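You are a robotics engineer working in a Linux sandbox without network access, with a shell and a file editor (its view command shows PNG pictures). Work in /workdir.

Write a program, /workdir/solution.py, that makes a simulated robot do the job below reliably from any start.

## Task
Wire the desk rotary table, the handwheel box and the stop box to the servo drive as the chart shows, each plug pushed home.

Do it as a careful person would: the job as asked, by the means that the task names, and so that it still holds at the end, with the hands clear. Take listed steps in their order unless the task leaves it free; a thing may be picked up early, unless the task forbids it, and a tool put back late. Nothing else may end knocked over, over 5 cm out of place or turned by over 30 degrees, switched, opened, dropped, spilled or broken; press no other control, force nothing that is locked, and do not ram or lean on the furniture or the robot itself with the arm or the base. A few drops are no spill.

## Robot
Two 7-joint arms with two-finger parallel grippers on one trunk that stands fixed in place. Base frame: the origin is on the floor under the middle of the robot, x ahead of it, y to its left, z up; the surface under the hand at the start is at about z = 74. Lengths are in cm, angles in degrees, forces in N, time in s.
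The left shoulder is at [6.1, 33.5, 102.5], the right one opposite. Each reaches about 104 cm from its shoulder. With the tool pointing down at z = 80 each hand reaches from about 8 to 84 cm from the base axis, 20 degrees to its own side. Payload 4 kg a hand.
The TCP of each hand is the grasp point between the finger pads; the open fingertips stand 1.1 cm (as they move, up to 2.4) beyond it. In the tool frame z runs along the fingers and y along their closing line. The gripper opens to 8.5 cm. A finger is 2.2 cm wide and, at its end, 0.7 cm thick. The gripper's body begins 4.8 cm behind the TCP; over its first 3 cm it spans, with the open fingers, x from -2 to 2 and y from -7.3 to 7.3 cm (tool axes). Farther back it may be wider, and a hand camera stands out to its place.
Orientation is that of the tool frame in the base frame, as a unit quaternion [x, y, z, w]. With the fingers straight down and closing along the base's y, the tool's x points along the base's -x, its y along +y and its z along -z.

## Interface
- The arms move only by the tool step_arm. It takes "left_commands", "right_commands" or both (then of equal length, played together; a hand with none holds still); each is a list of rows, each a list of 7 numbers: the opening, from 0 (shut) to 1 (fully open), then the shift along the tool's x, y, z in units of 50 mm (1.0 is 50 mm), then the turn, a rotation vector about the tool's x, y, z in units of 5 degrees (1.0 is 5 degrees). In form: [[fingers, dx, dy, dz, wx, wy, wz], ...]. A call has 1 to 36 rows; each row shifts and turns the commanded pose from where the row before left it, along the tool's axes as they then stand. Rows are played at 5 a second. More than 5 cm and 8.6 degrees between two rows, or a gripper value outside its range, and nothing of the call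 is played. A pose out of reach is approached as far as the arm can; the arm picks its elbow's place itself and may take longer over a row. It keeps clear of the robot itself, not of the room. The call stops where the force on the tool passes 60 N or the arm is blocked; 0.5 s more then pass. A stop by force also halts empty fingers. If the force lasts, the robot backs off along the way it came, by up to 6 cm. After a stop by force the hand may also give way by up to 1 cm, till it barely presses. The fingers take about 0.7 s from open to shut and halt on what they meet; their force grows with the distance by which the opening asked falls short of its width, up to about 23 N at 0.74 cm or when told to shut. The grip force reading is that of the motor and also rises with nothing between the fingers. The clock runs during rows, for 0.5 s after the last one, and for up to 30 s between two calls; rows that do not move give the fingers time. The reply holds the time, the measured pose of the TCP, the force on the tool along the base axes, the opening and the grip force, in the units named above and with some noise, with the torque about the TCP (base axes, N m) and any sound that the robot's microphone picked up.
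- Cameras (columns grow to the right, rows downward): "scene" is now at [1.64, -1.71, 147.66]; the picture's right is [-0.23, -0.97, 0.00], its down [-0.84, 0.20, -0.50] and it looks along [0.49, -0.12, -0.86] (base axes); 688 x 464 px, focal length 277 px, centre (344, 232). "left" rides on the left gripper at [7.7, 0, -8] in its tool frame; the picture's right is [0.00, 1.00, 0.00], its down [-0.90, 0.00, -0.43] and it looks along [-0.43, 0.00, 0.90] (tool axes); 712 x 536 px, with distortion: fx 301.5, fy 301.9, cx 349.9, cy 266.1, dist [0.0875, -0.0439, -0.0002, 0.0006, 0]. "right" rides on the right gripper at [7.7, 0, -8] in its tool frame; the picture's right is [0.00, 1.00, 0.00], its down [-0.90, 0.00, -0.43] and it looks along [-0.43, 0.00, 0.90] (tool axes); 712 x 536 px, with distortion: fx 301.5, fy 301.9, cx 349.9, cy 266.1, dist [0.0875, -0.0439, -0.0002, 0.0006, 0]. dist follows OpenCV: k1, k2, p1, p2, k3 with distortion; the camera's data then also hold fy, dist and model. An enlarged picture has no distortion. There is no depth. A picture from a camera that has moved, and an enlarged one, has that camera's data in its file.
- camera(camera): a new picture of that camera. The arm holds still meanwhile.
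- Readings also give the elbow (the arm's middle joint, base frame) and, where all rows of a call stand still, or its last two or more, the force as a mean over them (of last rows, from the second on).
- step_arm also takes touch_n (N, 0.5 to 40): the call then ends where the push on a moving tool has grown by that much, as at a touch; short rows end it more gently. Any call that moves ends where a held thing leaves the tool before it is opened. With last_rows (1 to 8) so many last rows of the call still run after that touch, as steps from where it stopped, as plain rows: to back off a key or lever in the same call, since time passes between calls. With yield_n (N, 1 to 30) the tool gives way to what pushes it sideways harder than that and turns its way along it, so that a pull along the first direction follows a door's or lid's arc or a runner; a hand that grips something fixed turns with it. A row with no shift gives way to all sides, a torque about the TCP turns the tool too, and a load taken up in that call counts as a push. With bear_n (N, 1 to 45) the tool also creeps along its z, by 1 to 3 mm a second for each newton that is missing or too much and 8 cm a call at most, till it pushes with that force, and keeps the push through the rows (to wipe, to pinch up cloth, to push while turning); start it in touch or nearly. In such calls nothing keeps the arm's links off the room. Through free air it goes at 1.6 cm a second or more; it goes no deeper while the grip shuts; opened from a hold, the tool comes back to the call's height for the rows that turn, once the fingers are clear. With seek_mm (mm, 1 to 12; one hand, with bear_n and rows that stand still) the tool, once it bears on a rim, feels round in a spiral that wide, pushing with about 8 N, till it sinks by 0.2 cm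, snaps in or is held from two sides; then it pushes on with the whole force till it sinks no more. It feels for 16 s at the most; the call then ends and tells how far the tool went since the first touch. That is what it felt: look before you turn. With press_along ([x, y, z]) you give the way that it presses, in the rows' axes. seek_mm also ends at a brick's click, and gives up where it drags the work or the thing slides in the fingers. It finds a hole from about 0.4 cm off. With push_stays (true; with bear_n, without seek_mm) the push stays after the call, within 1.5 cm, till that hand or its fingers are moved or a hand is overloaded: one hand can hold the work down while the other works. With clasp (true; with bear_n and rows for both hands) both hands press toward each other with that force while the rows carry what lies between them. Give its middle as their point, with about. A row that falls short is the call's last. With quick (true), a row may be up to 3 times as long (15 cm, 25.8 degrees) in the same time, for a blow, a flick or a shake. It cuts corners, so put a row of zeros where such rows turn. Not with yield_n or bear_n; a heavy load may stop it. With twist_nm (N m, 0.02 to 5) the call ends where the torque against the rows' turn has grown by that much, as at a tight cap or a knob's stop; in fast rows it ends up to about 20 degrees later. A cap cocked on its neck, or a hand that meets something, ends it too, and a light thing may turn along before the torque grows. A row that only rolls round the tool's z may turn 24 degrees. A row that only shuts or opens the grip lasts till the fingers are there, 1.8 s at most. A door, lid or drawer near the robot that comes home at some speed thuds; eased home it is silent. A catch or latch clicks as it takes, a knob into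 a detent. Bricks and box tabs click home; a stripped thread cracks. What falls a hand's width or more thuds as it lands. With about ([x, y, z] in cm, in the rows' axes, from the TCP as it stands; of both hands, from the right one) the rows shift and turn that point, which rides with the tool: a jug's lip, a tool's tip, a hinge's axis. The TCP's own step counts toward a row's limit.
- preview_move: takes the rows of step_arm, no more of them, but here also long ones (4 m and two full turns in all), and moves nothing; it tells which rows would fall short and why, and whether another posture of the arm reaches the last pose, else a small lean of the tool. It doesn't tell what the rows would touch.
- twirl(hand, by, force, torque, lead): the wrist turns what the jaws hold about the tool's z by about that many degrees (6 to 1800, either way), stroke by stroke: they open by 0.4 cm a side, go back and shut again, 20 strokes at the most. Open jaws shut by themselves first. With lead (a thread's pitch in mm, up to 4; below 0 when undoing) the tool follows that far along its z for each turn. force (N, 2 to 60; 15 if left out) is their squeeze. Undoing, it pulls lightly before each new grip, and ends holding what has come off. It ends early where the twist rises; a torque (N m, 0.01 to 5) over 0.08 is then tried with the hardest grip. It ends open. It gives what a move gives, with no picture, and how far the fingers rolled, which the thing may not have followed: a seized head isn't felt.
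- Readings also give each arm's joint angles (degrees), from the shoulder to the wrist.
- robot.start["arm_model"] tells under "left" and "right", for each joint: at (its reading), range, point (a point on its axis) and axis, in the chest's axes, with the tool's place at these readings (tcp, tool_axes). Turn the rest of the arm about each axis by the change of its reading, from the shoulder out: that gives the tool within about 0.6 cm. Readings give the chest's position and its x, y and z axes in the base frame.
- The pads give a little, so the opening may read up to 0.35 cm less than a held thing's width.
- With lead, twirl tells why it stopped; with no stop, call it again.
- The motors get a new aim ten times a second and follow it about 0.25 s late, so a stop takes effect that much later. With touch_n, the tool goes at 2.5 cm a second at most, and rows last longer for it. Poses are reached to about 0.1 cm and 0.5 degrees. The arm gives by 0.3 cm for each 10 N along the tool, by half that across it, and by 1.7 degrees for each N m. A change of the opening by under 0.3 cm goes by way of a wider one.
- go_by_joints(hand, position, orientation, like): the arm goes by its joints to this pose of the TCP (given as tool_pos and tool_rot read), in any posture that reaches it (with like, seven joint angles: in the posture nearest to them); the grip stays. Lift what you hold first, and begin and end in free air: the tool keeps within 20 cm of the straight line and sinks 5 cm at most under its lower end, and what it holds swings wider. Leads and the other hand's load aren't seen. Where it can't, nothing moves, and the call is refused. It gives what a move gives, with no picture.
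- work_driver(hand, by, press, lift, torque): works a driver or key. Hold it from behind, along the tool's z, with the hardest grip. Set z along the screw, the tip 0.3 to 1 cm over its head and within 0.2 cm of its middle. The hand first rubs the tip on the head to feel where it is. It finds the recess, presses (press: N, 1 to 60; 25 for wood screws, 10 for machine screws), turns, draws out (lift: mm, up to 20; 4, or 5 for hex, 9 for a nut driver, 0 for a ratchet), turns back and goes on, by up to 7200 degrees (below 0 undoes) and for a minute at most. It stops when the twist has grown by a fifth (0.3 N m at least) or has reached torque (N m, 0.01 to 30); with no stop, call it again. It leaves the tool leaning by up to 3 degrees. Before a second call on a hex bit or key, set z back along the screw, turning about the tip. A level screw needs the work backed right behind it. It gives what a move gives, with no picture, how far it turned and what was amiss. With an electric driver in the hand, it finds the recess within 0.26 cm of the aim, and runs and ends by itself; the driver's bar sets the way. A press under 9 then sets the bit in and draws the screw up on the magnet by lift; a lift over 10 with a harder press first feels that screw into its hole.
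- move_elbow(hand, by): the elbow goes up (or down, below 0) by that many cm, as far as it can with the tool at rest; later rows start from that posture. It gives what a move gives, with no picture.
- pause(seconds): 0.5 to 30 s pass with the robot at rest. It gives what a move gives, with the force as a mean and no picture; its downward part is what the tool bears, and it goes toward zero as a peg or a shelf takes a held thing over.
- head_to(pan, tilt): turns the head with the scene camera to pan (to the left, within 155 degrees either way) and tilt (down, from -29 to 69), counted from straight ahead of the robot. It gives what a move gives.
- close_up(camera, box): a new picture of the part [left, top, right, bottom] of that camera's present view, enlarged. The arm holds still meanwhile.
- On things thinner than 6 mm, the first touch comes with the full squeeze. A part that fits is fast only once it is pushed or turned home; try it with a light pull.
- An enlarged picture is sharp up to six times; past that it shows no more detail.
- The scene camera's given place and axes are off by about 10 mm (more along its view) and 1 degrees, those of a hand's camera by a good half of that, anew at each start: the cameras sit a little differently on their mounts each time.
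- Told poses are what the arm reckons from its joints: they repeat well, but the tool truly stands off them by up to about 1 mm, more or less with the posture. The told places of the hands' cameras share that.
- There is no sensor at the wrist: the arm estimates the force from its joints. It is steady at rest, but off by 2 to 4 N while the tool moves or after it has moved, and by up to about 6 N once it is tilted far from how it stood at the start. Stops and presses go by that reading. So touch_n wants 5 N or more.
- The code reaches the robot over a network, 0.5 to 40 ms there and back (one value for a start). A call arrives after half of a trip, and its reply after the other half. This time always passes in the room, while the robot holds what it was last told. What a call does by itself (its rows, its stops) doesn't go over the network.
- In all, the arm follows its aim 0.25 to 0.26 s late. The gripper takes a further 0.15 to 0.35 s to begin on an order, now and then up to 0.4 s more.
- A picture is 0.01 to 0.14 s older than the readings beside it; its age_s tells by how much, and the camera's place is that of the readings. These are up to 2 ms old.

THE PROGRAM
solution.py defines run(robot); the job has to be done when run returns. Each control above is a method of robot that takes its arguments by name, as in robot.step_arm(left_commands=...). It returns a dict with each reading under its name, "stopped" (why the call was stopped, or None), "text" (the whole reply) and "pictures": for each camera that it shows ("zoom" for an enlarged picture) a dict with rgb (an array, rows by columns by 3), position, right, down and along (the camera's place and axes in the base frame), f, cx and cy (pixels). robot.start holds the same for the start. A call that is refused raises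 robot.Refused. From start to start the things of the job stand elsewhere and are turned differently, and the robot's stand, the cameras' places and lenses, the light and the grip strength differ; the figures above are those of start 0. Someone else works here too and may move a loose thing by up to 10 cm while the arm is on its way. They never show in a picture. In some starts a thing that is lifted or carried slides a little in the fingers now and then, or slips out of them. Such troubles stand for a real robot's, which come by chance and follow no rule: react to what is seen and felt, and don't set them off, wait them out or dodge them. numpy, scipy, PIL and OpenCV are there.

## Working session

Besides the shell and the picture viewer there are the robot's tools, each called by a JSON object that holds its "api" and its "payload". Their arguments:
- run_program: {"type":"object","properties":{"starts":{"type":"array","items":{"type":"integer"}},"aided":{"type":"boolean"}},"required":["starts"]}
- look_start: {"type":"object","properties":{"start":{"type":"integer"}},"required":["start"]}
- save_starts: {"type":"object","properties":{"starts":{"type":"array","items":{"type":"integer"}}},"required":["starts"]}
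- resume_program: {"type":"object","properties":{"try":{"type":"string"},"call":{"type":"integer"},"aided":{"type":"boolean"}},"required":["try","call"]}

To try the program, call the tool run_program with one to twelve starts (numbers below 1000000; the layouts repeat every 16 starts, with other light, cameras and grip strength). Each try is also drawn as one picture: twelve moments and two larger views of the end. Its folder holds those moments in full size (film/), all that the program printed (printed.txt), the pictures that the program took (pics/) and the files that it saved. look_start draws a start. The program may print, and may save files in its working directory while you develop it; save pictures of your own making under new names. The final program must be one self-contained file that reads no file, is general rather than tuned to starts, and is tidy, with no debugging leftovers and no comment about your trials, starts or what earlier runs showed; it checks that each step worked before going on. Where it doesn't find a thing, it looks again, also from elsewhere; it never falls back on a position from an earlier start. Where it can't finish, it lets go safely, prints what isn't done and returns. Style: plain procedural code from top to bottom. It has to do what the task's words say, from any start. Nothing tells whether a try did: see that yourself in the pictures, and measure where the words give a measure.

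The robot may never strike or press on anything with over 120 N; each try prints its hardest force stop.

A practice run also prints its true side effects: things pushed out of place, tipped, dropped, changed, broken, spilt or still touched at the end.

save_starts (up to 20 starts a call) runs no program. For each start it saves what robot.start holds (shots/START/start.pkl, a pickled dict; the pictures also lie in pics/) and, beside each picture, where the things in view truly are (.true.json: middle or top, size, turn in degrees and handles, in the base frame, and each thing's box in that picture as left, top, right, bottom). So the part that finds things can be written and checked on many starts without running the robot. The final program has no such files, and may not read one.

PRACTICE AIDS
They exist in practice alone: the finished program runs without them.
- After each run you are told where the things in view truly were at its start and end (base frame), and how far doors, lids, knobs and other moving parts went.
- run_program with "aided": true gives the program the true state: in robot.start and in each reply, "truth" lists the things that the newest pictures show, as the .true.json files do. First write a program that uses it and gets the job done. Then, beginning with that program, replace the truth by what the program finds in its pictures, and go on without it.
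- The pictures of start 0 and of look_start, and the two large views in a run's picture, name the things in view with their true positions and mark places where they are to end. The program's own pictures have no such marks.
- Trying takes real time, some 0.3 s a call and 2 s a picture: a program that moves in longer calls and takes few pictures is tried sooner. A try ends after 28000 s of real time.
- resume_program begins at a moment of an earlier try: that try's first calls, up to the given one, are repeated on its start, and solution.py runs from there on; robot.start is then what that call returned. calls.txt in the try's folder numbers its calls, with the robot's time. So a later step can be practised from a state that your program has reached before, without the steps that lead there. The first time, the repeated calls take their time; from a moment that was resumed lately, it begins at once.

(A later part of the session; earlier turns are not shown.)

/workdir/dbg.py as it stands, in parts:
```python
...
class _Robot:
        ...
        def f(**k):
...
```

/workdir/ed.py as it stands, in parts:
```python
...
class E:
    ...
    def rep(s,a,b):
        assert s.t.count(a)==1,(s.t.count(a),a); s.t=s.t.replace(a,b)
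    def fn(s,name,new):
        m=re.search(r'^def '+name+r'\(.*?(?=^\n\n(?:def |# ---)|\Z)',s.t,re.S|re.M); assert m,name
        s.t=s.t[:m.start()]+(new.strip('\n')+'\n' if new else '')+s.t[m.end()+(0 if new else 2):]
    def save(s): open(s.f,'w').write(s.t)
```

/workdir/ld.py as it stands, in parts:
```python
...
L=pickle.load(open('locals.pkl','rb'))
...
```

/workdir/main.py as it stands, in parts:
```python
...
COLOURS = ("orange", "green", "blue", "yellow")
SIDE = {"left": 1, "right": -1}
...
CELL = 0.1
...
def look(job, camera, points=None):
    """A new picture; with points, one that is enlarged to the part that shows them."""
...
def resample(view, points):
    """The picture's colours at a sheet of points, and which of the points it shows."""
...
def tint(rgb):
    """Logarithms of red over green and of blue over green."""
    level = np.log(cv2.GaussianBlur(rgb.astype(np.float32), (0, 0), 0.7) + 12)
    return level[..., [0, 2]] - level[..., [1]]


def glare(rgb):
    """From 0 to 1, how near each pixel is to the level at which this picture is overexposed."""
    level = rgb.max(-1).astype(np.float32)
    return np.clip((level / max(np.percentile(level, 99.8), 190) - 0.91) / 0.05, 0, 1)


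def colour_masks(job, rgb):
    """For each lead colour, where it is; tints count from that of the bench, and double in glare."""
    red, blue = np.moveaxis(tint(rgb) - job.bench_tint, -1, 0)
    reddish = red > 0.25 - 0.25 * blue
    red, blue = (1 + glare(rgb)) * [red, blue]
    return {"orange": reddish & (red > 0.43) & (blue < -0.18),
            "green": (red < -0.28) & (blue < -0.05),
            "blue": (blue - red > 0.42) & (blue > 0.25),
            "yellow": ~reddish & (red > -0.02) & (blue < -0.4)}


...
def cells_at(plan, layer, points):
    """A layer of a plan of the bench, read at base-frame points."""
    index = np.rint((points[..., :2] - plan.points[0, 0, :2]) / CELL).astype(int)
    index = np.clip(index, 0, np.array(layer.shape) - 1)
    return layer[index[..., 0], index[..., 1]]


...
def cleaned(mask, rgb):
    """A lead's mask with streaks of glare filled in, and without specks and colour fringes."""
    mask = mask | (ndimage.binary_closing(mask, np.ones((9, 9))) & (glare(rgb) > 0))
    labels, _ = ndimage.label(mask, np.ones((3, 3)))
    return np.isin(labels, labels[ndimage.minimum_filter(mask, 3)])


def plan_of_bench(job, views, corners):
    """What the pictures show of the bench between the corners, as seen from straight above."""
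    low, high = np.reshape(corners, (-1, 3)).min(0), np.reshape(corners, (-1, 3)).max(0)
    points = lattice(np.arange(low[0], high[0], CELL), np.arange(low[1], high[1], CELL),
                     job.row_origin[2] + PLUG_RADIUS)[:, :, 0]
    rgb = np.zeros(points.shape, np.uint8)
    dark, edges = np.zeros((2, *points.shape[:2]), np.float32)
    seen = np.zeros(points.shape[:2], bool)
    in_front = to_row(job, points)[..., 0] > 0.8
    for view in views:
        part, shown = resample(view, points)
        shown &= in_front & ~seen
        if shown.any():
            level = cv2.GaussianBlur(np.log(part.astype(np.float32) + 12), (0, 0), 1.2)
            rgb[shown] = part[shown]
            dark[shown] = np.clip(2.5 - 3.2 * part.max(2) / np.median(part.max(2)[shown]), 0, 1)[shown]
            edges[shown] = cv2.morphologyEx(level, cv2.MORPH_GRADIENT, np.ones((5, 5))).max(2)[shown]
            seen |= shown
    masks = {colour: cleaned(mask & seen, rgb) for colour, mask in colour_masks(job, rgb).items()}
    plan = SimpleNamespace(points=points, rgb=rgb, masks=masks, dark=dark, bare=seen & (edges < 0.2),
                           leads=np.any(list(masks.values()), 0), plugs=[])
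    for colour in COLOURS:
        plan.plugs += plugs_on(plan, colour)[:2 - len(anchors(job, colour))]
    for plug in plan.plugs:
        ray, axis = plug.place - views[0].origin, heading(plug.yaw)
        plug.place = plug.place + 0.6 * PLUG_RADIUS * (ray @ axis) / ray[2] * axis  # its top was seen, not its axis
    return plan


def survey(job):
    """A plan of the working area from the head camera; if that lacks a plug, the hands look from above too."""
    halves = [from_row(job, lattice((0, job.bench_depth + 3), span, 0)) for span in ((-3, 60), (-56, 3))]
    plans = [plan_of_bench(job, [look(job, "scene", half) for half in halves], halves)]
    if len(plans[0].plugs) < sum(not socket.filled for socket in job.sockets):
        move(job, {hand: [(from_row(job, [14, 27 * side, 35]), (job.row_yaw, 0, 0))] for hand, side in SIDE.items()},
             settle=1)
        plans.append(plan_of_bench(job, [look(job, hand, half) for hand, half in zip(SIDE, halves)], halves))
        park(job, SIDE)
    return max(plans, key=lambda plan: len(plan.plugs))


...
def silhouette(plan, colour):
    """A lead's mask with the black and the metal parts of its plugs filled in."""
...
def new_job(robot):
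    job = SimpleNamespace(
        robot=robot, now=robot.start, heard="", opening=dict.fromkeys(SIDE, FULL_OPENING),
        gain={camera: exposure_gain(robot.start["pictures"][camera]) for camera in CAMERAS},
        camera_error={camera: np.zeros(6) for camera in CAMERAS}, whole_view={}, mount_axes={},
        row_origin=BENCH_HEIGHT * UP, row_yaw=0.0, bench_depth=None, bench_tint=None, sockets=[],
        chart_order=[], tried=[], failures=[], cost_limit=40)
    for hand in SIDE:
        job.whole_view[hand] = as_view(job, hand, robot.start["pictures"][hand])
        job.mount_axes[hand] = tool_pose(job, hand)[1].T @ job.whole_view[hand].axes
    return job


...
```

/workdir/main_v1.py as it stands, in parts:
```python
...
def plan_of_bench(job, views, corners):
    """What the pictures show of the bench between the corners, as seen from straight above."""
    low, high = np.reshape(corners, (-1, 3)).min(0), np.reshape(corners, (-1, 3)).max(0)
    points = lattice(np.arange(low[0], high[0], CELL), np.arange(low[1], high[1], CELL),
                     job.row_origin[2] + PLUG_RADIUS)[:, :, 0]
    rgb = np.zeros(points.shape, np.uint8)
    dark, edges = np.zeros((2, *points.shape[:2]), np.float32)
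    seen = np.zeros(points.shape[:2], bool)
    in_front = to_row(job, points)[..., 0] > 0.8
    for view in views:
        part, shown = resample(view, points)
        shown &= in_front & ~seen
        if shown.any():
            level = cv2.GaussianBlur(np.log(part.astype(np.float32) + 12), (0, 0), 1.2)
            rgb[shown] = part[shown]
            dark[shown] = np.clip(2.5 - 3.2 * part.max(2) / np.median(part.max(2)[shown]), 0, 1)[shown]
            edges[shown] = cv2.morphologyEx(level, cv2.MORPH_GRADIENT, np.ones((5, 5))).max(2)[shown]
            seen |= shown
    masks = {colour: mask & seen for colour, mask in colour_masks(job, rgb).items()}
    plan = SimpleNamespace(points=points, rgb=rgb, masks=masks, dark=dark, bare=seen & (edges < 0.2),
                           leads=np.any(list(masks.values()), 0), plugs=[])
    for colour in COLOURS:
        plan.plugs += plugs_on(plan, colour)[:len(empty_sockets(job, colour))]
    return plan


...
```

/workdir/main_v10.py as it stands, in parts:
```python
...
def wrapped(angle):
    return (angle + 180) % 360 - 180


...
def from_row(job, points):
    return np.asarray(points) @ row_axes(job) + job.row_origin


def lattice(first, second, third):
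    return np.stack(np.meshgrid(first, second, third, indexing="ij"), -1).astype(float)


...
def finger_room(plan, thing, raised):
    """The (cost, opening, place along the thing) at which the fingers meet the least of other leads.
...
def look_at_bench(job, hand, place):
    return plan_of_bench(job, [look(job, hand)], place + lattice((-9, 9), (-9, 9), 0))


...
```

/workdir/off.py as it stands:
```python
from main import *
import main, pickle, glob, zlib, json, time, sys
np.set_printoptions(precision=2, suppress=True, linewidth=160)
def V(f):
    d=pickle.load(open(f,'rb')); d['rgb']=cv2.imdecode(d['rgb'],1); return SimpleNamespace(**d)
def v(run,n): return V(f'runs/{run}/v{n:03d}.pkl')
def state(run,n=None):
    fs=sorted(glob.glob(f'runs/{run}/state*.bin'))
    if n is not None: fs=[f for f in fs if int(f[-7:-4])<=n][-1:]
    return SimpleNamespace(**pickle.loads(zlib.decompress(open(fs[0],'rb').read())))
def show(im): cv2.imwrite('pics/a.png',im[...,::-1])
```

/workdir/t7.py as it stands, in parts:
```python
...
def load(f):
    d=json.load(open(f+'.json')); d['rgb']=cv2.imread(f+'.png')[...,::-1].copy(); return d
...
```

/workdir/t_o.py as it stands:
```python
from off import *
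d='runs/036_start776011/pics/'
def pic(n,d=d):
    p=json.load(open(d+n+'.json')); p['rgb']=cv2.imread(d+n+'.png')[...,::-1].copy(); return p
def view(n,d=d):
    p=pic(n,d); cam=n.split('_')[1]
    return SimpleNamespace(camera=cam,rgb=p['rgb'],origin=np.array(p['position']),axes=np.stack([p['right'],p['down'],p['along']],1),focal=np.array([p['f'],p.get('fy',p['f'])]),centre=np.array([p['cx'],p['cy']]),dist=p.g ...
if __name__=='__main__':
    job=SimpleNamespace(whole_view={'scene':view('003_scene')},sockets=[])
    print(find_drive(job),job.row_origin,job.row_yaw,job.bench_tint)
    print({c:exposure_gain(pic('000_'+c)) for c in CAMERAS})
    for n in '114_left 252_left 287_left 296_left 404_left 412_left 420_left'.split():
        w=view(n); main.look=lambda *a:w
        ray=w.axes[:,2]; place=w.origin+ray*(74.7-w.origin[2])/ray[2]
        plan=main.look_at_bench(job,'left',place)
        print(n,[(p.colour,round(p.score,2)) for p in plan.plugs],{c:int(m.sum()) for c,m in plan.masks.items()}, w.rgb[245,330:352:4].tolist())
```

```bash
cd /workdir && cat > t_e.py <<'E'
import glob,cv2,numpy as np,re
seen={}
for d in glob.glob('runs/*/pics')+glob.glob('shots/*/pics'):
    s=int(re.findall(r'(\d+)/pics',d)[0])
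    if s in seen: continue
    r=[]
    for c in ('scene','left','right'):
        im=cv2.imread(f'{d}/000_{c}.png')
        if im is None: break
        r.append(((im/255.)**2.2).mean())
    else: seen[s]=r+[d]
print(len(seen))
for i,c in enumerate(('scene','left','right')):
    a=sorted((v[i],s) for s,v in seen.items())
    print(c,np.percentile([x for x,_ in a],[0,5,25,50,75,95,100]).round(3),'top',[(s,round(x,3)) for x,s in a[-5:]],'low',[(s,round(x,3)) for x,s in a[:3]])
print(seen[776011])
E
python3 t_e.py 2>&1 | sed 's/np.float64//g' | grep -v WARN; cat od.py
```

```text
141
scene [0.15  0.206 0.25  0.296 0.326 0.383 0.417] top [(806403, (0.39)), (505061, (0.391)), (27, (0.405)), (254407, (0.409)), (414100, (0.417))] low [(40001, (0.15)), (49, (0.174)), (531209, (0.193))]
left [0.064 0.2   0.252 0.292 0.353 0.423 0.589] top [(40188, (0.442)), (40018, (0.466)), (48, (0.484)), (11, (0.51)), (776011, (0.589))] low [(208000, (0.064)), (171211, (0.149)), (34, (0.169))]
right [0.182 0.206 0.248 0.295 0.345 0.41  0.453] top [(51205, (0.437)), (456006, (0.447)), (250018, (0.447)), (11, (0.451)), (40256, (0.453))] low [(22, (0.182)), (984015, (0.187)), (392005, (0.191))]
[(0.35397949184818406), (0.5886570118265487), (0.4273440542362377), 'runs/036_start776011/pics']
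from hd import *
runs=[lg.split('/')[1] for lg in sorted(glob.glob('runs/0*/log.txt')) if lg.split('/')[1][:3] in ('013','014','015','024','027') and 'start26' not in lg[:16] and '013_start26' not in lg]
def oone(a):
    run,seed=a; ref=state(run); fs=sorted(glob.glob(f'runs/{run}/v*.pkl'))[:16]; ws=[V(f) for f in fs]
    if [w.camera for w in ws]!=['scene']+['left']*5+['right']*5+['scene']*5: return run,'skip',None
    job=SimpleNamespace(camera_error={c:np.zeros(6) for c in CAMERAS},whole_view={},row_origin=BENCH_HEIGHT*UP,row_yaw=0.,sockets=[],chart_order=[])
    ks={}
    for w in ws:
        ks[w.camera]=disturb(w,np.random.default_rng([seed,runs.index(run),CAMERAS.index(w.camera)])) if seed else 1
        w.error=job.camera_error[w.camera]
    job.whole_view['scene']=ws[0]
    if not main.find_drive(job): return run,'drive',ks['scene']
    if abs(job.bench_depth-ref.bench_depth)>1.5: return run,f'depth {job.bench_depth:.1f} {ref.bench_depth:.1f}',ks['scene']
    main.view_fronts=lambda job,hand,shift:[w for w in ws if w.camera==hand and shift==0]
    if not main.find_sockets(job): return run,'sockets',ks
    P=np.array([s.place for s in job.sockets]); T=np.array([[49,y,78.2] for y in (15.1,8.9,-2,-8,-14,-20,-30.5,-40.7)]); T+=np.round((P-T).mean(0)/5)*5
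    if np.abs(P-T).max()>0.22: return run,'off',(np.abs(P-T).max(0),np.abs([s.place for s in ref.sockets]-T).max(0))
    main.look=lambda *a:ws[12]
    if not main.calibrate_head(job): return run,'head',ks['scene']
    Q=from_row(ref,lattice((5,25),(-40,40),0).reshape(-1,3)); e=np.abs(project(ws[11],Q)-project(ws[11],Q,ref.camera_error['scene'])).max()
    if e>2.5: return run,'headoff',e
    main.look=lambda *a:ws[13]
    if not main.read_chart(job,32): return run,'chart '+str(list(chart_bars(job,ws[13]))),ks['scene']
    if [s.colour for s in job.sockets]!=[s.colour for s in ref.sockets]: return run,'WRONG',ks['scene']
    halves=[from_row(job,lattice((0,job.bench_depth+3),span,0)) for span in ((-3,60),(-56,3))]
    plan=plan_of_bench(job,ws[14:],halves)
    return run,'ok' if len(plan.plugs)==8 else 'plugs '+''.join(p.colour[0] for p in plan.plugs),ks['scene']
if __name__=='__main__':
  with mp.Pool(2) as pool:
    for seed in eval(sys.argv[1]):
        r=pool.map(oone,[(x,seed) for x in runs])
        print(seed,'ok',sum(x[1]=='ok' for x in r),'of',sum(x[1]!='skip' for x in r),flush=True)
        for x in [x for x in r if x[1] not in('ok','skip')][:5]:
            print('  ',*x,state(x[0]).bench_tint)
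```

```bash
cd /workdir && cat ed.py && cat > t_f.py <<'E'
from ed import *
e=E()
e.rep('''def plan_of_bench(job, views, corners):
    """What the pictures show of the bench between the corners, as seen from straight above."""''',
'''def restore_orange(masks, points, overview):
    """Overexposure turns orange into yellow: undo that where the overview shows the orange lead."""
    to_orange, to_yellow = (cells_at(overview, ndimage.distance_transform_edt(~silhouette(overview, colour)), points)
                            for colour in ("orange", "yellow"))
    bleached = masks["yellow"] & (to_orange * CELL < np.minimum(to_yellow * CELL, 2))
    if bleached.sum() > 0.25 * masks["orange"].sum():
        masks["orange"] |= bleached
        masks["yellow"] &= ~bleached


def plan_of_bench(job, views, corners):
    """What the pictures show of the bench between the corners, as seen from straight above."""''')
e.rep('''    masks = {colour: cleaned(mask & seen, rgb) for colour, mask in colour_masks(job, rgb).items()}
''','''    masks = {colour: mask & seen for colour, mask in colour_masks(job, rgb).items()}
    if views[0].camera in SIDE:
        restore_orange(masks, points, job.overview)
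    masks = {colour: cleaned(mask, rgb) for colour, mask in masks.items()}
''')
e.rep('''    plans = [plan_of_bench(job, [look(job, "scene", half) for half in halves], halves)]
    if len(plans[0].plugs) < sum''','''    job.overview = plan_of_bench(job, [look(job, "scene", half) for half in halves], halves)
    plans = [job.overview]
    if len(job.overview.plugs) < sum''')
e.rep('''        chart_order=[], tried=[],''','''        chart_order=[], overview=None, tried=[],''')
e.save()
E
python3 t_f.py; diff main.py main_v10.py | head -50; grep -n "survey\|local" runs/034*/log.txt | head -5 | cut -c1-250; cat dbg.py
```

```text
import re
class E:
    def __init__(s,f='main.py'): s.f=f; s.t=open(f).read()
    def rep(s,a,b):
        assert s.t.count(a)==1,(s.t.count(a),a); s.t=s.t.replace(a,b)
    def fn(s,name,new):
        m=re.search(r'^def '+name+r'\(.*?(?=^\n\n(?:def |# ---)|\Z)',s.t,re.S|re.M); assert m,name
        s.t=s.t[:m.start()]+(new.strip('\n')+'\n' if new else '')+s.t[m.end()+(0 if new else 2):]
    def save(s): open(s.f,'w').write(s.t)
593,602d592
< def restore_orange(masks, points, overview):
<     """Overexposure turns orange into yellow: undo that where the overview shows the orange lead."""
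<     to_orange, to_yellow = (cells_at(overview, ndimage.distance_transform_edt(~silhouette(overview, colour)), points)
<                             for colour in ("orange", "yellow"))
<     bleached = masks["yellow"] & (to_orange * CELL < np.minimum(to_yellow * CELL, 2))
<     if bleached.sum() > 0.25 * masks["orange"].sum():
<         masks["orange"] |= bleached
<         masks["yellow"] &= ~bleached
< 
< 
621,624c611
<     masks = {colour: mask & seen for colour, mask in colour_masks(job, rgb).items()}
<     if views[0].camera in SIDE:
<         restore_orange(masks, points, job.overview)
<     masks = {colour: cleaned(mask, rgb) for colour, mask in masks.items()}
---
>     masks = {colour: cleaned(mask & seen, rgb) for colour, mask in colour_masks(job, rgb).items()}
638,640c625,626
<     job.overview = plan_of_bench(job, [look(job, "scene", half) for half in halves], halves)
<     plans = [job.overview]
<     if len(job.overview.plugs) < sum(not socket.filled for socket in job.sockets):
---
>     plans = [plan_of_bench(job, [look(job, "scene", half) for half in halves], halves)]
>     if len(plans[0].plugs) < sum(not socket.filled for socket in job.sockets):
1414c1400
<         chart_order=[], overview=None, tried=[], failures=[], cost_limit=40)
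---
>         chart_order=[], tried=[], failures=[], cost_limit=40)
22:  survey o(59.6,-18.9,-90) o(59.4,25.3,90) g(50.2,31.9,86) g(50.5,-12.1,-86) b(45.4,16.1,94) b(50.2,-27.7,-82) y(55.7,-9.7,-90) y(55.5,34.5,90)
26:   local 33 [{colour=blue place=[45.41 16.12 74.81] yaw=96 score=1.46}] [[[45.40 16.30 74.70] 90]]
28:   local 35 [{colour=blue place=[45.43 16.14 74.81] yaw=96 score=1.46}] [[[45.40 16.30 74.70] 90]]
36:   local 41 [{colour=blue place=[50.37 -27.84 74.81] yaw=-82 score=1.45}] [[[50.30 -27.90 74.80] 90]]
38:   local 43 [{colour=blue place=[50.29 -27.87 74.81] yaw=-82 score=1.44}] [[[50.30 -27.90 74.80] 90]]


# ======== development wrapper
import pickle as _pk, time as _tm, base64 as _b64, zlib as _zl
np.set_printoptions(precision=2, suppress=True, linewidth=160)
_G = globals(); _LOG = open('log.txt', 'w'); _ST = {'n': 0, 'truth': None, 'pic': 0, 'step': 0}
def _f(v):
    if isinstance(v, SimpleNamespace): return '{' + ' '.join(f'{k}={_f(x)}' for k, x in vars(v).items() if k not in ('label', 'radius')) + '}'
    if isinstance(v, (float, np.floating)): return f'{v:.2f}'
    if isinstance(v, (tuple, list, np.ndarray)): return '[' + ' '.join(_f(x) for x in v) + ']'
    return str(v)
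def _p(*a): _LOG.write(' '.join(_f(x) for x in a) + '\n'); _LOG.flush()
def _wrap(name, after, before=None):
    if name not in _G: return
    fn = _G[name]
    def w(*a, **k):
        if before: before(*a, **k)
        r = fn(*a, **k)
        if after: after(r, *a, **k)
        return r
    _G[name] = w
class _Robot:
    def __init__(s, r): s.r = r; s.start = r.start; s.Refused = r.Refused
    def __getattr__(s, n):
        def f(**k):
            sl = _ST.pop('slip', None) if n == 'step_arm' else None
            if sl:
                cut = max(2, int(sl[1] * len(k[sl[0] + '_commands'])))
                s.r.step_arm(**{a: b[:cut] for a, b in k.items()})
                s.r.step_arm(**{sl[0] + '_commands': [[0.25, 0, 0, 0, 0, 0, 0]] * 2}); _ST['n'] += 2
                k = {sl[0] + '_commands': [[0, 0, 0, 0, 0, 0, 0]] * 2}
            r = getattr(s.r, n)(**k); _ST['n'] += 1
            if sl: r['stopped'] = 'stopped at row 0: SLIP %s %.2f' % sl
            if r.get('pictures'): _ST['truth'] = r.get('truth')
            if n == 'step_arm':
              for h in [h for h in SIDE if h + '_commands' in k]:
                _p('    .', _ST['n'], r['clock'], h[0], r[h + '_tool_pos'], 'F', r[h + '_force'], 'w', r[h + '_grip_width'], {a: b for a, b in k.items() if 'comm' not in a and a != 'press_along'} or '', (r['stopped'] or '').split(';')[0][11:80], ('HEARD ' + str(r['heard'])) if 'heard' in r else '')
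            if n == 'go_by_joints': _p('    . HEARD unwind')
            return r
        return f
def _state(job): return {k: v for k, v in vars(job).items() if k not in ('robot', 'now')}
def _tp(colour): return [(t['centre'], t['tilt']) for t in _ST['truth'] or [] if t['name'] == colour + ' plug']
def _look(r, job, camera, points=None):
    _ST['pic'] += 1
    d = dict(vars(r)); d['error'] = r.error.copy(); d['rgb'] = cv2.imencode('.png', r.rgb)[1]; d['truth'] = _ST['truth']; d['now'] = {k: v for k, v in job.now.items() if k not in ('pictures', 'text', 'truth')}
    _pk.dump(d, open(f"v{_ST['n']:03d}.pkl", 'wb'))
def _draw(job, plan, name):
    im = plan.rgb.copy()
    for p in plan.plugs:
        c = (p.place - plan.points[0, 0])[:2] / CELL; e = c + heading(p.yaw)[:2] * 40
        cv2.line(im, (int(c[1]), int(c[0])), (int(e[1]), int(e[0])), (255, 0, 255), 1)
    cv2.imwrite(name, im[::-1, ::-1, ::-1])
def _step(job):
    _ST['step'] += 1; _p('STEP', _ST['step'], 'call', _ST['n'], 'cpu', _tm.process_time())
    s = _state(job); s['whole_view'] = {c: SimpleNamespace(**{**vars(v), 'rgb': np.zeros_like(v.rgb)}) for c, v in job.whole_view.items()}
    open(f"state{_ST['n']:03d}.bin", 'wb').write(_zl.compress(_pk.dumps(s)))
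    if _ST['step'] > _MAXSTEP: raise KeyboardInterrupt
_wrap('look', _look)
_wrap('do_next_step', None, _step)
_wrap('survey', lambda r, job: (_draw(job, r, f"plan{_ST['step']:02d}.png"), _p('  survey', *[f'{p.colour[0]}({p.place[0]:.1f},{p.place[1]:.1f},{p.yaw:.0f})' for p in r.plugs])))
_wrap('look_at_bench', lambda r, job, hand, place: _p('   local', _ST['n'], [p for p in r.plugs if np.linalg.norm(p.place - place) < 3], [t for c in COLOURS for t in _tp(c) if np.linalg.norm(t[0] - place) < 3]))
_wrap('find_drive', lambda r, job: _p('drive', r, job.row_origin, job.row_yaw, job.bench_depth, job.bench_tint))
_wrap('adjust', lambda r, job, g: _p('adjust', [len(x) for x in g], r[1], job.row_origin, job.row_yaw, job.camera_error['left'], job.camera_error['right']))
_wrap('calibrate_head', lambda r, job: _p('head', job.camera_error['scene']))
_wrap('read_chart', lambda r, job, w: _p('chart', r, *[f'{(s.colour or "?")[0]}{s.place[1]:.2f}' for s in job.sockets]))
_wrap('pick_up', lambda r, job, g: _p('  picked', r), lambda job, g: _p('  pick', g))
_wrap('lay_down', None, lambda job, holds, places, *a: [_p('  lay', *places[h]) for h in holds])
_wrap('free_plug', None, lambda job, plan, lead, plug: _p('  SHIFT', lead.colour, plug))
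def _mh(r, job, hand, view, hold):
    p, R = tool_pose(job, hand)
    _p('  hold', _ST['n'], r, 'true', [(R.T @ (c - p), t) for c, t in _tp(hold.colour) if np.linalg.norm(c - p) < 5])
_wrap('measure_hold', _mh)
_wrap('sight_socket', lambda r, job, v, s: _p('   sight', r - s.place))
_wrap('push_home', lambda r, job, hand, home, *a: _p('  push', r, 'end-aim', tool_pose(job, hand)[0] - home))
_wrap('plug_in', lambda r, *a: _p('  plugged', r))
_wrap('seat_gap', lambda r, job, c, s: _p('  gap', _ST['n'], s.colour, r, c))
_wrap('next_step', lambda r, job, plan: r and _p('  next', r[1][1], r[1][0], r[0]))
_wrap('fit_plug', lambda r, *a, **k: len(r[0]) == 3 and _p('   fit', *r))
_wrap('put_away', None, lambda job: _p('  HEARD EXC', __import__('traceback').format_exc()))
def _slip(job, holds, goals, height):
    g = _ST.setdefault('rng', np.random.default_rng(int(1e3 * abs(job.camera_error['left'].sum()))))
    if g.random() < _PSLIP and _ST.setdefault('slips', 0) < 3:
        _ST['slips'] += 1; _ST['slip'] = (str(g.choice(list(holds))), g.uniform(0.1, 1))
_wrap('carry', None, _slip)
_run = run
def run(robot):
    robot = _Robot(robot)
    if _STATE:
        job = SimpleNamespace(**_pk.loads(_zl.decompress(_b64.b64decode(_STATE)))); job.robot = robot; job.now = robot.pause(seconds=0.5)
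        _ST['n'] += _CALL
        _G['new_job'] = lambda r: job
        for n in ('look_around', 'find_sockets'): _G[n] = lambda *a: True
    try: _run(robot)
    except KeyboardInterrupt: print('cut')
```

```bash
cd /workdir && sed -i "s/if k not in ('robot', 'now')}/if k not in ('robot', 'now', 'overview')}/" dbg.py && cat > ld2.py <<'E'
from ld import *
import main_v10 as old, functools
@functools.lru_cache(3)
def overview(run,n):
    j=state(run,n)
    halves=[from_row(j,lattice((0,j.bench_depth+3),span,0)) for span in ((-3,60),(-56,3))]
    ws=[]
    for k in range(n+1,n+12):
        if os.path.exists(f'runs/{run}/v{k:03d}.pkl') and len(ws)<2: ws.append(v(run,k))
    assert all(w.camera=='scene' for w in ws)
    return plan_of_bench(j,ws,halves)
GAINS=eval(sys.argv[1])
def res(m,d,w):
    m.look=lambda *a:w
    plan=m.look_at_bench(d['job'],w.camera,d['place'])
    ok=[p for p in plan.plugs if p.colour==d['colour'] and np.linalg.norm(p.place-d['place'])<0.35 and abs(wrapped(p.yaw-d['yaw']))<10]
    return min(m.finger_room(plan,ok[0],r)[0] for r in (0,1)) if ok else 999
def two(i):
    d=L[i]; n=max(k for k in [int(f[-7:-4]) for f in glob.glob(f"runs/{d['run']}/state*.bin")] if k<d['n'])
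    d['job'].overview=overview(d['run'],n); out=[]
    for k in GAINS:
        w=v(d['run'],d['n']); g=np.random.default_rng([i,int(100*k)])
        if k!=1: w.rgb=np.clip(w.rgb*k*np.exp([g.uniform(-.07,.07),0,g.uniform(-.12,.12)]),0,255).astype(np.uint8)
        out.append([res(old,d,w),res(main,d,w)])
    d['job'].overview=None
    return out
if __name__=='__main__':
    idx=[i for i,d in enumerate(L) if d['colour'] in sys.argv[2:]]
    with mp.Pool(2) as pool: r=np.array(pool.map(two,idx,chunksize=20))
    pickle.dump((idx,r),open('ld2.pkl','wb'))
    for c in sys.argv[2:]:
        s=np.array([L[i]['colour']==c for i in idx])
        for a,k in enumerate(GAINS):
            bad=(r[:,a]>r[:,0,:1]+12)&s[:,None]; miss=(r[:,a]==999)&s[:,None]
            print(c,s.sum(),'gain',k,'bad old/new',bad.sum(0),'missed',miss.sum(0),'changed',(s&(r[:,a,0]!=r[:,a,1])).sum(),' '.join(f"{L[idx[i]]['run']}:{L[idx[i]]['n']}={r[i,a,1]:.0f}" for i in np.flatnonzero(bad[:,1])[:4]))
E
time python3 ld2.py "(1,1.15,1.3,1.5)" orange yellow green blue
```

```text
multiprocessing.pool.RemoteTraceback: 
"""
Traceback (most recent call last):
  File "/workdir/ld2.py", line 19, in two
    d=L[i]; n=max(k for k in [int(f[-7:-4]) for f in glob.glob(f"runs/{d['run']}/state*.bin")] if k<d['n'])
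              ~~~^^^^^^^^^^^^^^^^^^^^^^^^^^^^^^^^^^^^^^^^^^^^^^^^^^^^^^^^^^^^^^^^^^^^^^^^^^^^^^^^^^^^^^^^^^
ValueError: max() iterable argument is empty
"""

The above exception was the direct cause of the following exception:

Traceback (most recent call last):
  File "/workdir/ld2.py", line 29, in <module>
    with mp.Pool(2) as pool: r=np.array(pool.map(two,idx,chunksize=20))
                                        ~~~~~~~~^^^^^^^^^^^^^^^^^^^^^^
ValueError: max() iterable argument is empty

real	5m51.151s
user	9m48.534s
sys	0m3.947s
```

```bash
cd /workdir && python3 - <<'E'
t=open('ld2.py').read()
t=t.replace("if d['colour'] in sys.argv[2:]]","if d['colour'] in sys.argv[2:] and min(int(f[-7:-4]) for f in glob.glob(f\"runs/{d['run']}/state*.bin\"))<d['n']]")
open('ld2.py','w').write(t)
E
time python3 ld2.py "(1,1.15,1.3,1.5)" orange yellow green blue 2>&1 | tail -20
```

```text
orange 204 gain 1 bad old/new [0 0] missed [0 0] changed 0 
orange 204 gain 1.15 bad old/new [7 0] missed [5 0] changed 8 
orange 204 gain 1.3 bad old/new [51  4] missed [35  3] changed 55 013_start27:86=122 013_start31:102=999 015_start48:113=999 027_start292812:149=999
orange 204 gain 1.5 bad old/new [138   4] missed [118   4] changed 143 013_start16:102=999 013_start23:170=999 013_start31:102=999 024_start40188:142=999
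yellow 230 gain 1 bad old/new [0 0] missed [0 0] changed 0 
yellow 230 gain 1.15 bad old/new [0 0] missed [0 0] changed 0 
yellow 230 gain 1.3 bad old/new [2 2] missed [2 2] changed 0 015_start48:259=999 024_start40188:220=999
yellow 230 gain 1.5 bad old/new [13 13] missed [9 9] changed 2 013_start23:248=999 013_start31:250=999 014_start39:61=24 014_start39:222=14
green 200 gain 1 bad old/new [0 0] missed [0 0] changed 0 
green 200 gain 1.15 bad old/new [0 0] missed [0 0] changed 0 
green 200 gain 1.3 bad old/new [0 0] missed [0 0] changed 0 
green 200 gain 1.5 bad old/new [1 1] missed [0 0] changed 0 015_start57:60=18
blue 234 gain 1 bad old/new [0 0] missed [0 0] changed 0 
blue 234 gain 1.15 bad old/new [0 0] missed [0 0] changed 0 
blue 234 gain 1.3 bad old/new [4 4] missed [2 2] changed 0 013_start27:72=13 013_start27:260=13 015_start57:41=999 024_start208000:69=999
blue 234 gain 1.5 bad old/new [6 6] missed [6 6] changed 0 013_start22:104=999 014_start26:222=999 014_start39:82=999 015_start57:41=999
real	5m8.106s
user	9m48.933s
sys	0m2.793s
```

```bash
cd /workdir && cat > t_r.py <<'E'
import sys; sys.argv=['x','(1,1.15,1.3,1.5)']
from ld2 import *
idx,r=pickle.load(open('ld2.pkl','rb'))
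ims=[]
for a,k in enumerate(GAINS):
    for q in np.flatnonzero(r[:,a,1]==999):
        i=idx[q]; d=L[i]
        n=max(k for k in [int(f[-7:-4]) for f in glob.glob(f"runs/{d['run']}/state*.bin")] if k<d['n'])
        d['job'].overview=overview(d['run'],n)
        w=v(d['run'],d['n']); g=np.random.default_rng([i,int(100*k)])
        w.rgb=np.clip(w.rgb*k*np.exp([g.uniform(-.07,.07),0,g.uniform(-.12,.12)]),0,255).astype(np.uint8)
        main.look=lambda *a:w
        p=main.look_at_bench(d['job'],w.camera,d['place'])
        m=np.zeros_like(p.rgb)
        for c,col in zip(COLOURS,((255,120,0),(0,200,0),(0,80,255),(255,255,0))): m[p.masks[c]]=col
        im=np.hstack([p.rgb[35:145,35:145],m[35:145,35:145]]).copy(); cv2.putText(im,f"{d['colour'][0]} {k}",(2,10),0,0.4,(255,0,255),1); ims.append(im)
while len(ims)%5: ims.append(ims[0]*0)
show(np.vstack([np.hstack(ims[i:i+5]) for i in range(0,len(ims),5)]))
E
python3 t_r.py
```

```text
(no output)
```

View /workdir/pics/a.png

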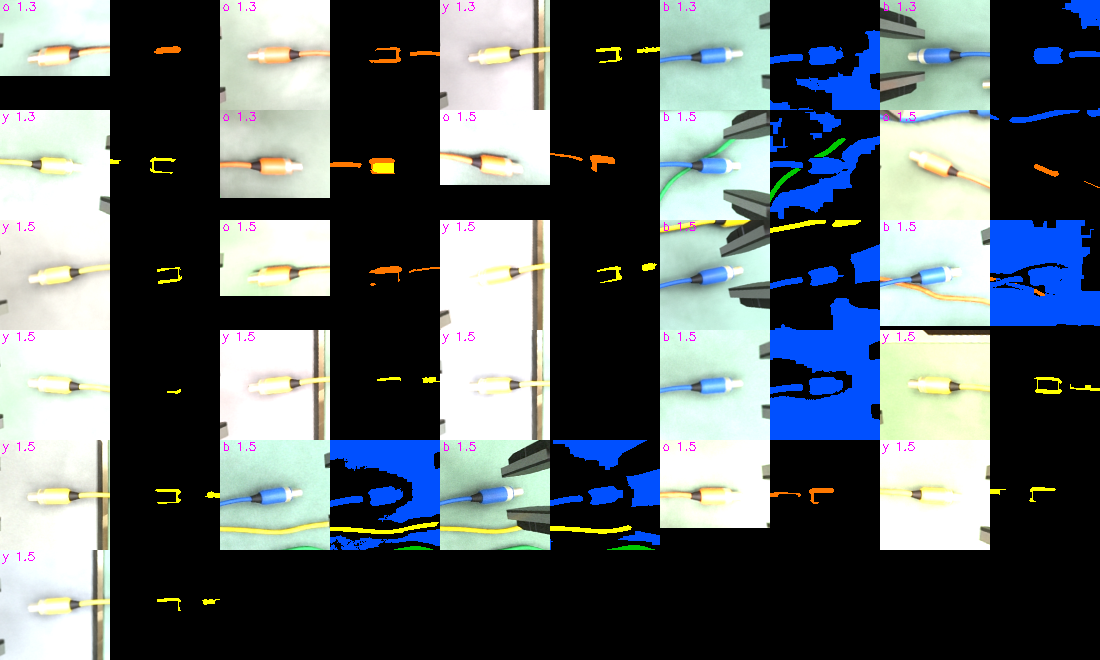

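```bash
cd /workdir && cp main.py main_v11a.py && cat > t_f.py <<'E'
from ed import *
e=E()
e.rep('''    reddish = red > 0.25 - 0.25 * blue
    red, blue =''','''    reddish, bluish = red > 0.25 - 0.25 * blue, blue - red > 0.38
    red, blue =''')
e.rep('''"blue": (blue - red > 0.42) & (blue > 0.25),''','''"blue": bluish & (blue - red > 0.42) & (blue > 0.25),''')
e.rep('np.ones((9, 9))) & (glare','np.ones((13, 13))) & (glare')
e.rep('bleached.sum() > 0.25 *','bleached.sum() > 0.15 *')
e.save()
E
python3 t_f.py; time python3 ld2.py "(1,1.15,1.3,1.5)" orange yellow green blue 2>&1 | tail -20; python3 - <<'E'
import pickle,numpy as np
idx,r=pickle.load(open('/workdir/ld2.pkl','rb')); d=r[:,0,1]-r[:,0,0]; print(np.sort(d[d!=0]).round(1))
E
```

```text
orange 204 gain 1 bad old/new [0 0] missed [0 0] changed 0 
orange 204 gain 1.15 bad old/new [7 0] missed [5 0] changed 10 
orange 204 gain 1.3 bad old/new [51  2] missed [35  1] changed 60 013_start27:86=127 013_start31:102=999
orange 204 gain 1.5 bad old/new [138   3] missed [118   3] changed 144 013_start16:102=999 013_start23:170=999 013_start31:102=999
yellow 230 gain 1 bad old/new [0 0] missed [0 0] changed 0 
yellow 230 gain 1.15 bad old/new [0 0] missed [0 0] changed 0 
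yellow 230 gain 1.3 bad old/new [2 0] missed [2 0] changed 4 
yellow 230 gain 1.5 bad old/new [13  5] missed [9 5] changed 11 015_start48:36=999 015_start48:259=999 015_start48:289=999 024_start40188:220=999
green 200 gain 1 bad old/new [0 0] missed [0 0] changed 0 
green 200 gain 1.15 bad old/new [0 0] missed [0 0] changed 0 
green 200 gain 1.3 bad old/new [0 0] missed [0 0] changed 1 
green 200 gain 1.5 bad old/new [1 1] missed [0 0] changed 1 015_start57:60=23
blue 234 gain 1 bad old/new [0 0] missed [0 0] changed 3 
blue 234 gain 1.15 bad old/new [0 0] missed [0 0] changed 7 
blue 234 gain 1.3 bad old/new [4 3] missed [2 0] changed 9 013_start27:72=13 013_start27:260=13 015_start57:41=15
blue 234 gain 1.5 bad old/new [6 0] missed [6 0] changed 17 
[-0.4 -0.1 -0. ]
real	5m29.517s
user	10m31.467s
sys	0m3.272s
```

```bash
cd /workdir && cat > sd.py <<'E'
from hd import *
import main_v10 as old
items=[(f.split('/')[1],int(f[-7:-4])) for f in sorted(glob.glob('runs/0*/state*.bin')) if f[5:8] in ('013','014','015','024','027','034')]
GAINS=eval(sys.argv[1])
def same(a,b): return sum(any(p.colour==q.colour and np.linalg.norm(p.place-q.place)<0.6 and abs(wrapped(p.yaw-q.yaw))<25 for q in b) for p in a)
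def one(a):
    run,n=a; j=state(run,n)
    halves=[from_row(j,lattice((0,j.bench_depth+3),span,0)) for span in ((-3,60),(-56,3))]
    ks=[k for k in range(n+1,n+12) if os.path.exists(f'runs/{run}/v{k:03d}.pkl')][:2]
    ws=[v(run,k) for k in ks]
    if len(ws)<2 or any(w.camera!='scene' for w in ws): return None
    ref=old.plan_of_bench(j,ws,halves).plugs; out=[]
    for k in GAINS:
        ws=[v(run,q) for q in ks]
        for w in ws: w.rgb=np.clip(w.rgb*float(k),0,255).astype(np.uint8)
        ps=plan_of_bench(j,ws,halves).plugs
        out.append([len(ref),len(ref)-same(ref,ps),len(ps)-same(ps,ref)])
    return run,n,out
if __name__=='__main__':
    with mp.Pool(2) as pool: r=[x for x in pool.map(one,items[::2]) if x]
    for a,k in enumerate(GAINS):
        print(k,len(r),'plugs/missed/false',np.sum([x[2][a] for x in r],0),' '.join(f'{x[0]}:{x[1]}{x[2][a][1:]}' for x in r if any(x[2][a][1:]))[:400])
E
time python3 sd.py "(1,0.8,1.2,1.4)"
```

```text
1 119 plugs/missed/false [744   0   0] 
0.8 119 plugs/missed/false [744   0   0] 
1.2 119 plugs/missed/false [744   1   1] 013_start16:121[1, 1]
1.4 119 plugs/missed/false [744 111  77] 013_start16:29[2, 2] 013_start16:75[2, 2] 013_start16:121[4, 2] 013_start18:32[1, 1] 013_start18:144[1, 1] 013_start20:29[1, 1] 013_start20:75[1, 1] 013_start20:121[2, 1] 013_start22:29[1, 1] 013_start22:75[2, 2] 013_start22:121[2, 2] 013_start22:134[2, 2] 013_start27:52[1, 1] 013_start27:80[2, 2] 013_start30:52[1, 1] 013_start30:98[1, 1] 013_start30:160[1, 1] 013_start31:52[1, 1] 013_start31:98[1
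real	2m44.940s
user	5m14.726s
sys	0m8.324s
```

```bash
cd /workdir && time python3 od.py "(0,1,2)" 2>&1 | tail -20 | cut -c1-200
```

```text
0 ok 25 of 25
1 ok 25 of 25
2 ok 25 of 25
real	3m43.616s
user	6m50.223s
sys	0m15.461s
```

```bash
cd /workdir && cat > t_e.py <<'E'
from t_o import *
import re
seen={}
for dd in sorted(glob.glob('runs/*/pics/'))+glob.glob('shots/*/pics/'):
    s=int(re.findall(r'(\d+)/pics',dd)[0])
    if s in seen or not glob.glob(dd+'000_scene.json'): continue
    w=view('000_scene',dd)
    pts=lattice(np.arange(36,46,.5),np.arange(-20,25,.5),74)[:,:,0]
    seen[s]=np.median(resample(w,pts)[0].reshape(-1,3),0)
a=np.array(list(seen.values()))
print(len(a),'R',np.percentile(a[:,0],[0,5,25,50,75,95,100]),'G',np.percentile(a[:,1],[0,5,25,50,75,95,100]),'sd log',np.log(a).std(0))
print(sorted([(int(x[1]),s) for s,x in seen.items()])[-6:])
print({s:int(seen[s][1]) for s in (16,18,20,22,23,24,27,30,31,34,37,38,39,40,43,48,49,51,57,60,61) if s in seen})
E
python3 t_e.py; sed -i "s/\[:400\])/[:0],sorted({x[0][9:] for x in r if x[2][a][2]}))/" sd.py; python3 sd.py "(1.25,1.3,1.35,1.4)"
```

```text
141 R [105. 113. 124. 135. 144. 160. 175.] G [119. 131. 143. 154. 164. 180. 195.] sd log [0.11 0.1  0.11]
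[(185, 40290), (185, 758404), (187, 414100), (189, 369601), (189, 483210), (195, 505061)]
{16: 176, 18: 146, 20: 162, 22: 152, 23: 152, 24: 157, 27: 157, 30: 160, 31: 168, 34: 175, 37: 141, 38: 142, 39: 159, 40: 145, 43: 135, 48: 145, 49: 132, 51: 165, 57: 156, 60: 151, 61: 168}
1.25 119 plugs/missed/false [744   5   5]  ['16', '34', '61']
1.3 119 plugs/missed/false [744  23  19]  ['16', '292812', '304814', '31', '34', '39', '40188', '61']
1.35 119 plugs/missed/false [744  61  44]  ['16', '18', '20', '208000', '22', '26', '27', '292812', '31', '34', '39', '40', '40018', '40188', '57', '61']
1.4 119 plugs/missed/false [744 111  77]  ['16', '18', '20', '208000', '22', '26', '27', '292812', '30', '31', '34', '39', '40', '40018', '40188', '48', '51', '57', '60', '61']
```

```bash
cd /workdir && cp main.py main_v11b.py && cat > t_f.py <<'E'
from ed import *
e=E()
e.fn('colour_masks','''def colour_masks(job, rgb):
    """For each lead colour, where it is; tints count from that of the bench, and double in glare."""
    red, blue = np.moveaxis(tint(rgb) - job.bench_tint, -1, 0)
    boost = 1 + glare(rgb)
    reddish, bluish = red > 0.25 - 0.25 * blue / boost, blue - red > 0.38
    red, blue = boost * [red, blue]
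    return {"orange": reddish & (red > 0.43) & (blue < -0.18),
            "green": (red < -0.28) & (blue < -0.05),
            "blue": bluish & (blue - red > 0.42) & (blue > 0.25),
            "yellow": ~reddish & (red > -0.02) & (blue < -0.4)}
''')
e.save()
E
python3 t_f.py; python3 sd.py "(1,1.15,1.3,1.4)"
```

```text
1 119 plugs/missed/false [744   0   0]  []
1.15 119 plugs/missed/false [744   0   0]  []
1.3 119 plugs/missed/false [744   4   4]  ['16', '304814', '31', '61']
1.4 119 plugs/missed/false [744  36  25]  ['16', '208000', '292812', '31', '34', '39', '40018', '40188', '57', '61']
```

```bash
cd /workdir && python3 ld2.py "(1,1.001,1.15,1.3)" orange yellow 2>&1 | tail -20
```

```text
orange 204 gain 1 bad old/new [0 0] missed [0 0] changed 0 
orange 204 gain 1.001 bad old/new [0 0] missed [0 0] changed 0 
orange 204 gain 1.15 bad old/new [7 0] missed [5 0] changed 11 
orange 204 gain 1.3 bad old/new [51  1] missed [35  1] changed 59 013_start31:102=999
yellow 230 gain 1 bad old/new [0 0] missed [0 0] changed 0 
yellow 230 gain 1.001 bad old/new [1 3] missed [0 0] changed 4 013_start27:189=117 014_start43:307=39 015_start49:246=26
yellow 230 gain 1.15 bad old/new [0 1] missed [0 0] changed 8 014_start38:232=13
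yellow 230 gain 1.3 bad old/new [2 0] missed [2 0] changed 9 
```

```bash
cd /workdir && cat > t_f.py <<'E'
from ed import *
e=E()
e.fn('colour_masks','''def colour_masks(job, rgb):
    """For each lead colour, where it is; tints count from that of the bench, and double in glare."""
    red, blue = np.moveaxis(tint(rgb) - job.bench_tint, -1, 0)
    glaring = glare(rgb)
    reddish, bluish = red > 0.25 - (0.25 - 0.07 * glaring) * blue, blue - red > 0.38
    red, blue = (1 + glaring) * [red, blue]
    return {"orange": reddish & (red > 0.43) & (blue < -0.18),
            "green": (red < -0.28) & (blue < -0.05),
            "blue": bluish & (blue - red > 0.42) & (blue > 0.25),
            "yellow": ~reddish & (red > -0.02) & (blue < -0.4)}
''')
e.save()
E
python3 t_f.py; python3 sd.py "(1,1.3,1.4)"; python3 ld2.py "(1,1.001,1.011,1.05,1.1)" yellow 2>&1 | tail -20
```

```text
1 119 plugs/missed/false [744   0   0]  []
1.3 119 plugs/missed/false [744   9   9]  ['16', '304814', '31', '34', '39', '61']
1.4 119 plugs/missed/false [744  51  39]  ['16', '20', '208000', '22', '26', '27', '292812', '31', '34', '39', '40', '40018', '40188', '57', '61']
yellow 230 gain 1 bad old/new [0 0] missed [0 0] changed 0 
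yellow 230 gain 1.001 bad old/new [1 0] missed [0 0] changed 2 
yellow 230 gain 1.011 bad old/new [0 0] missed [0 0] changed 1 
yellow 230 gain 1.05 bad old/new [0 0] missed [0 0] changed 2 
yellow 230 gain 1.1 bad old/new [0 0] missed [0 0] changed 4 
```

```bash
cd /workdir && python3 od.py "(0,3)" 2>&1 | tail -8 | cut -c1-200; cp main.py main_v11.py; cp main.py solution.py; awk 'length>120' solution.py | wc -l; python3 -c "import solution"
```

```text
0 ok 25 of 25
3 ok 25 of 25
0
```

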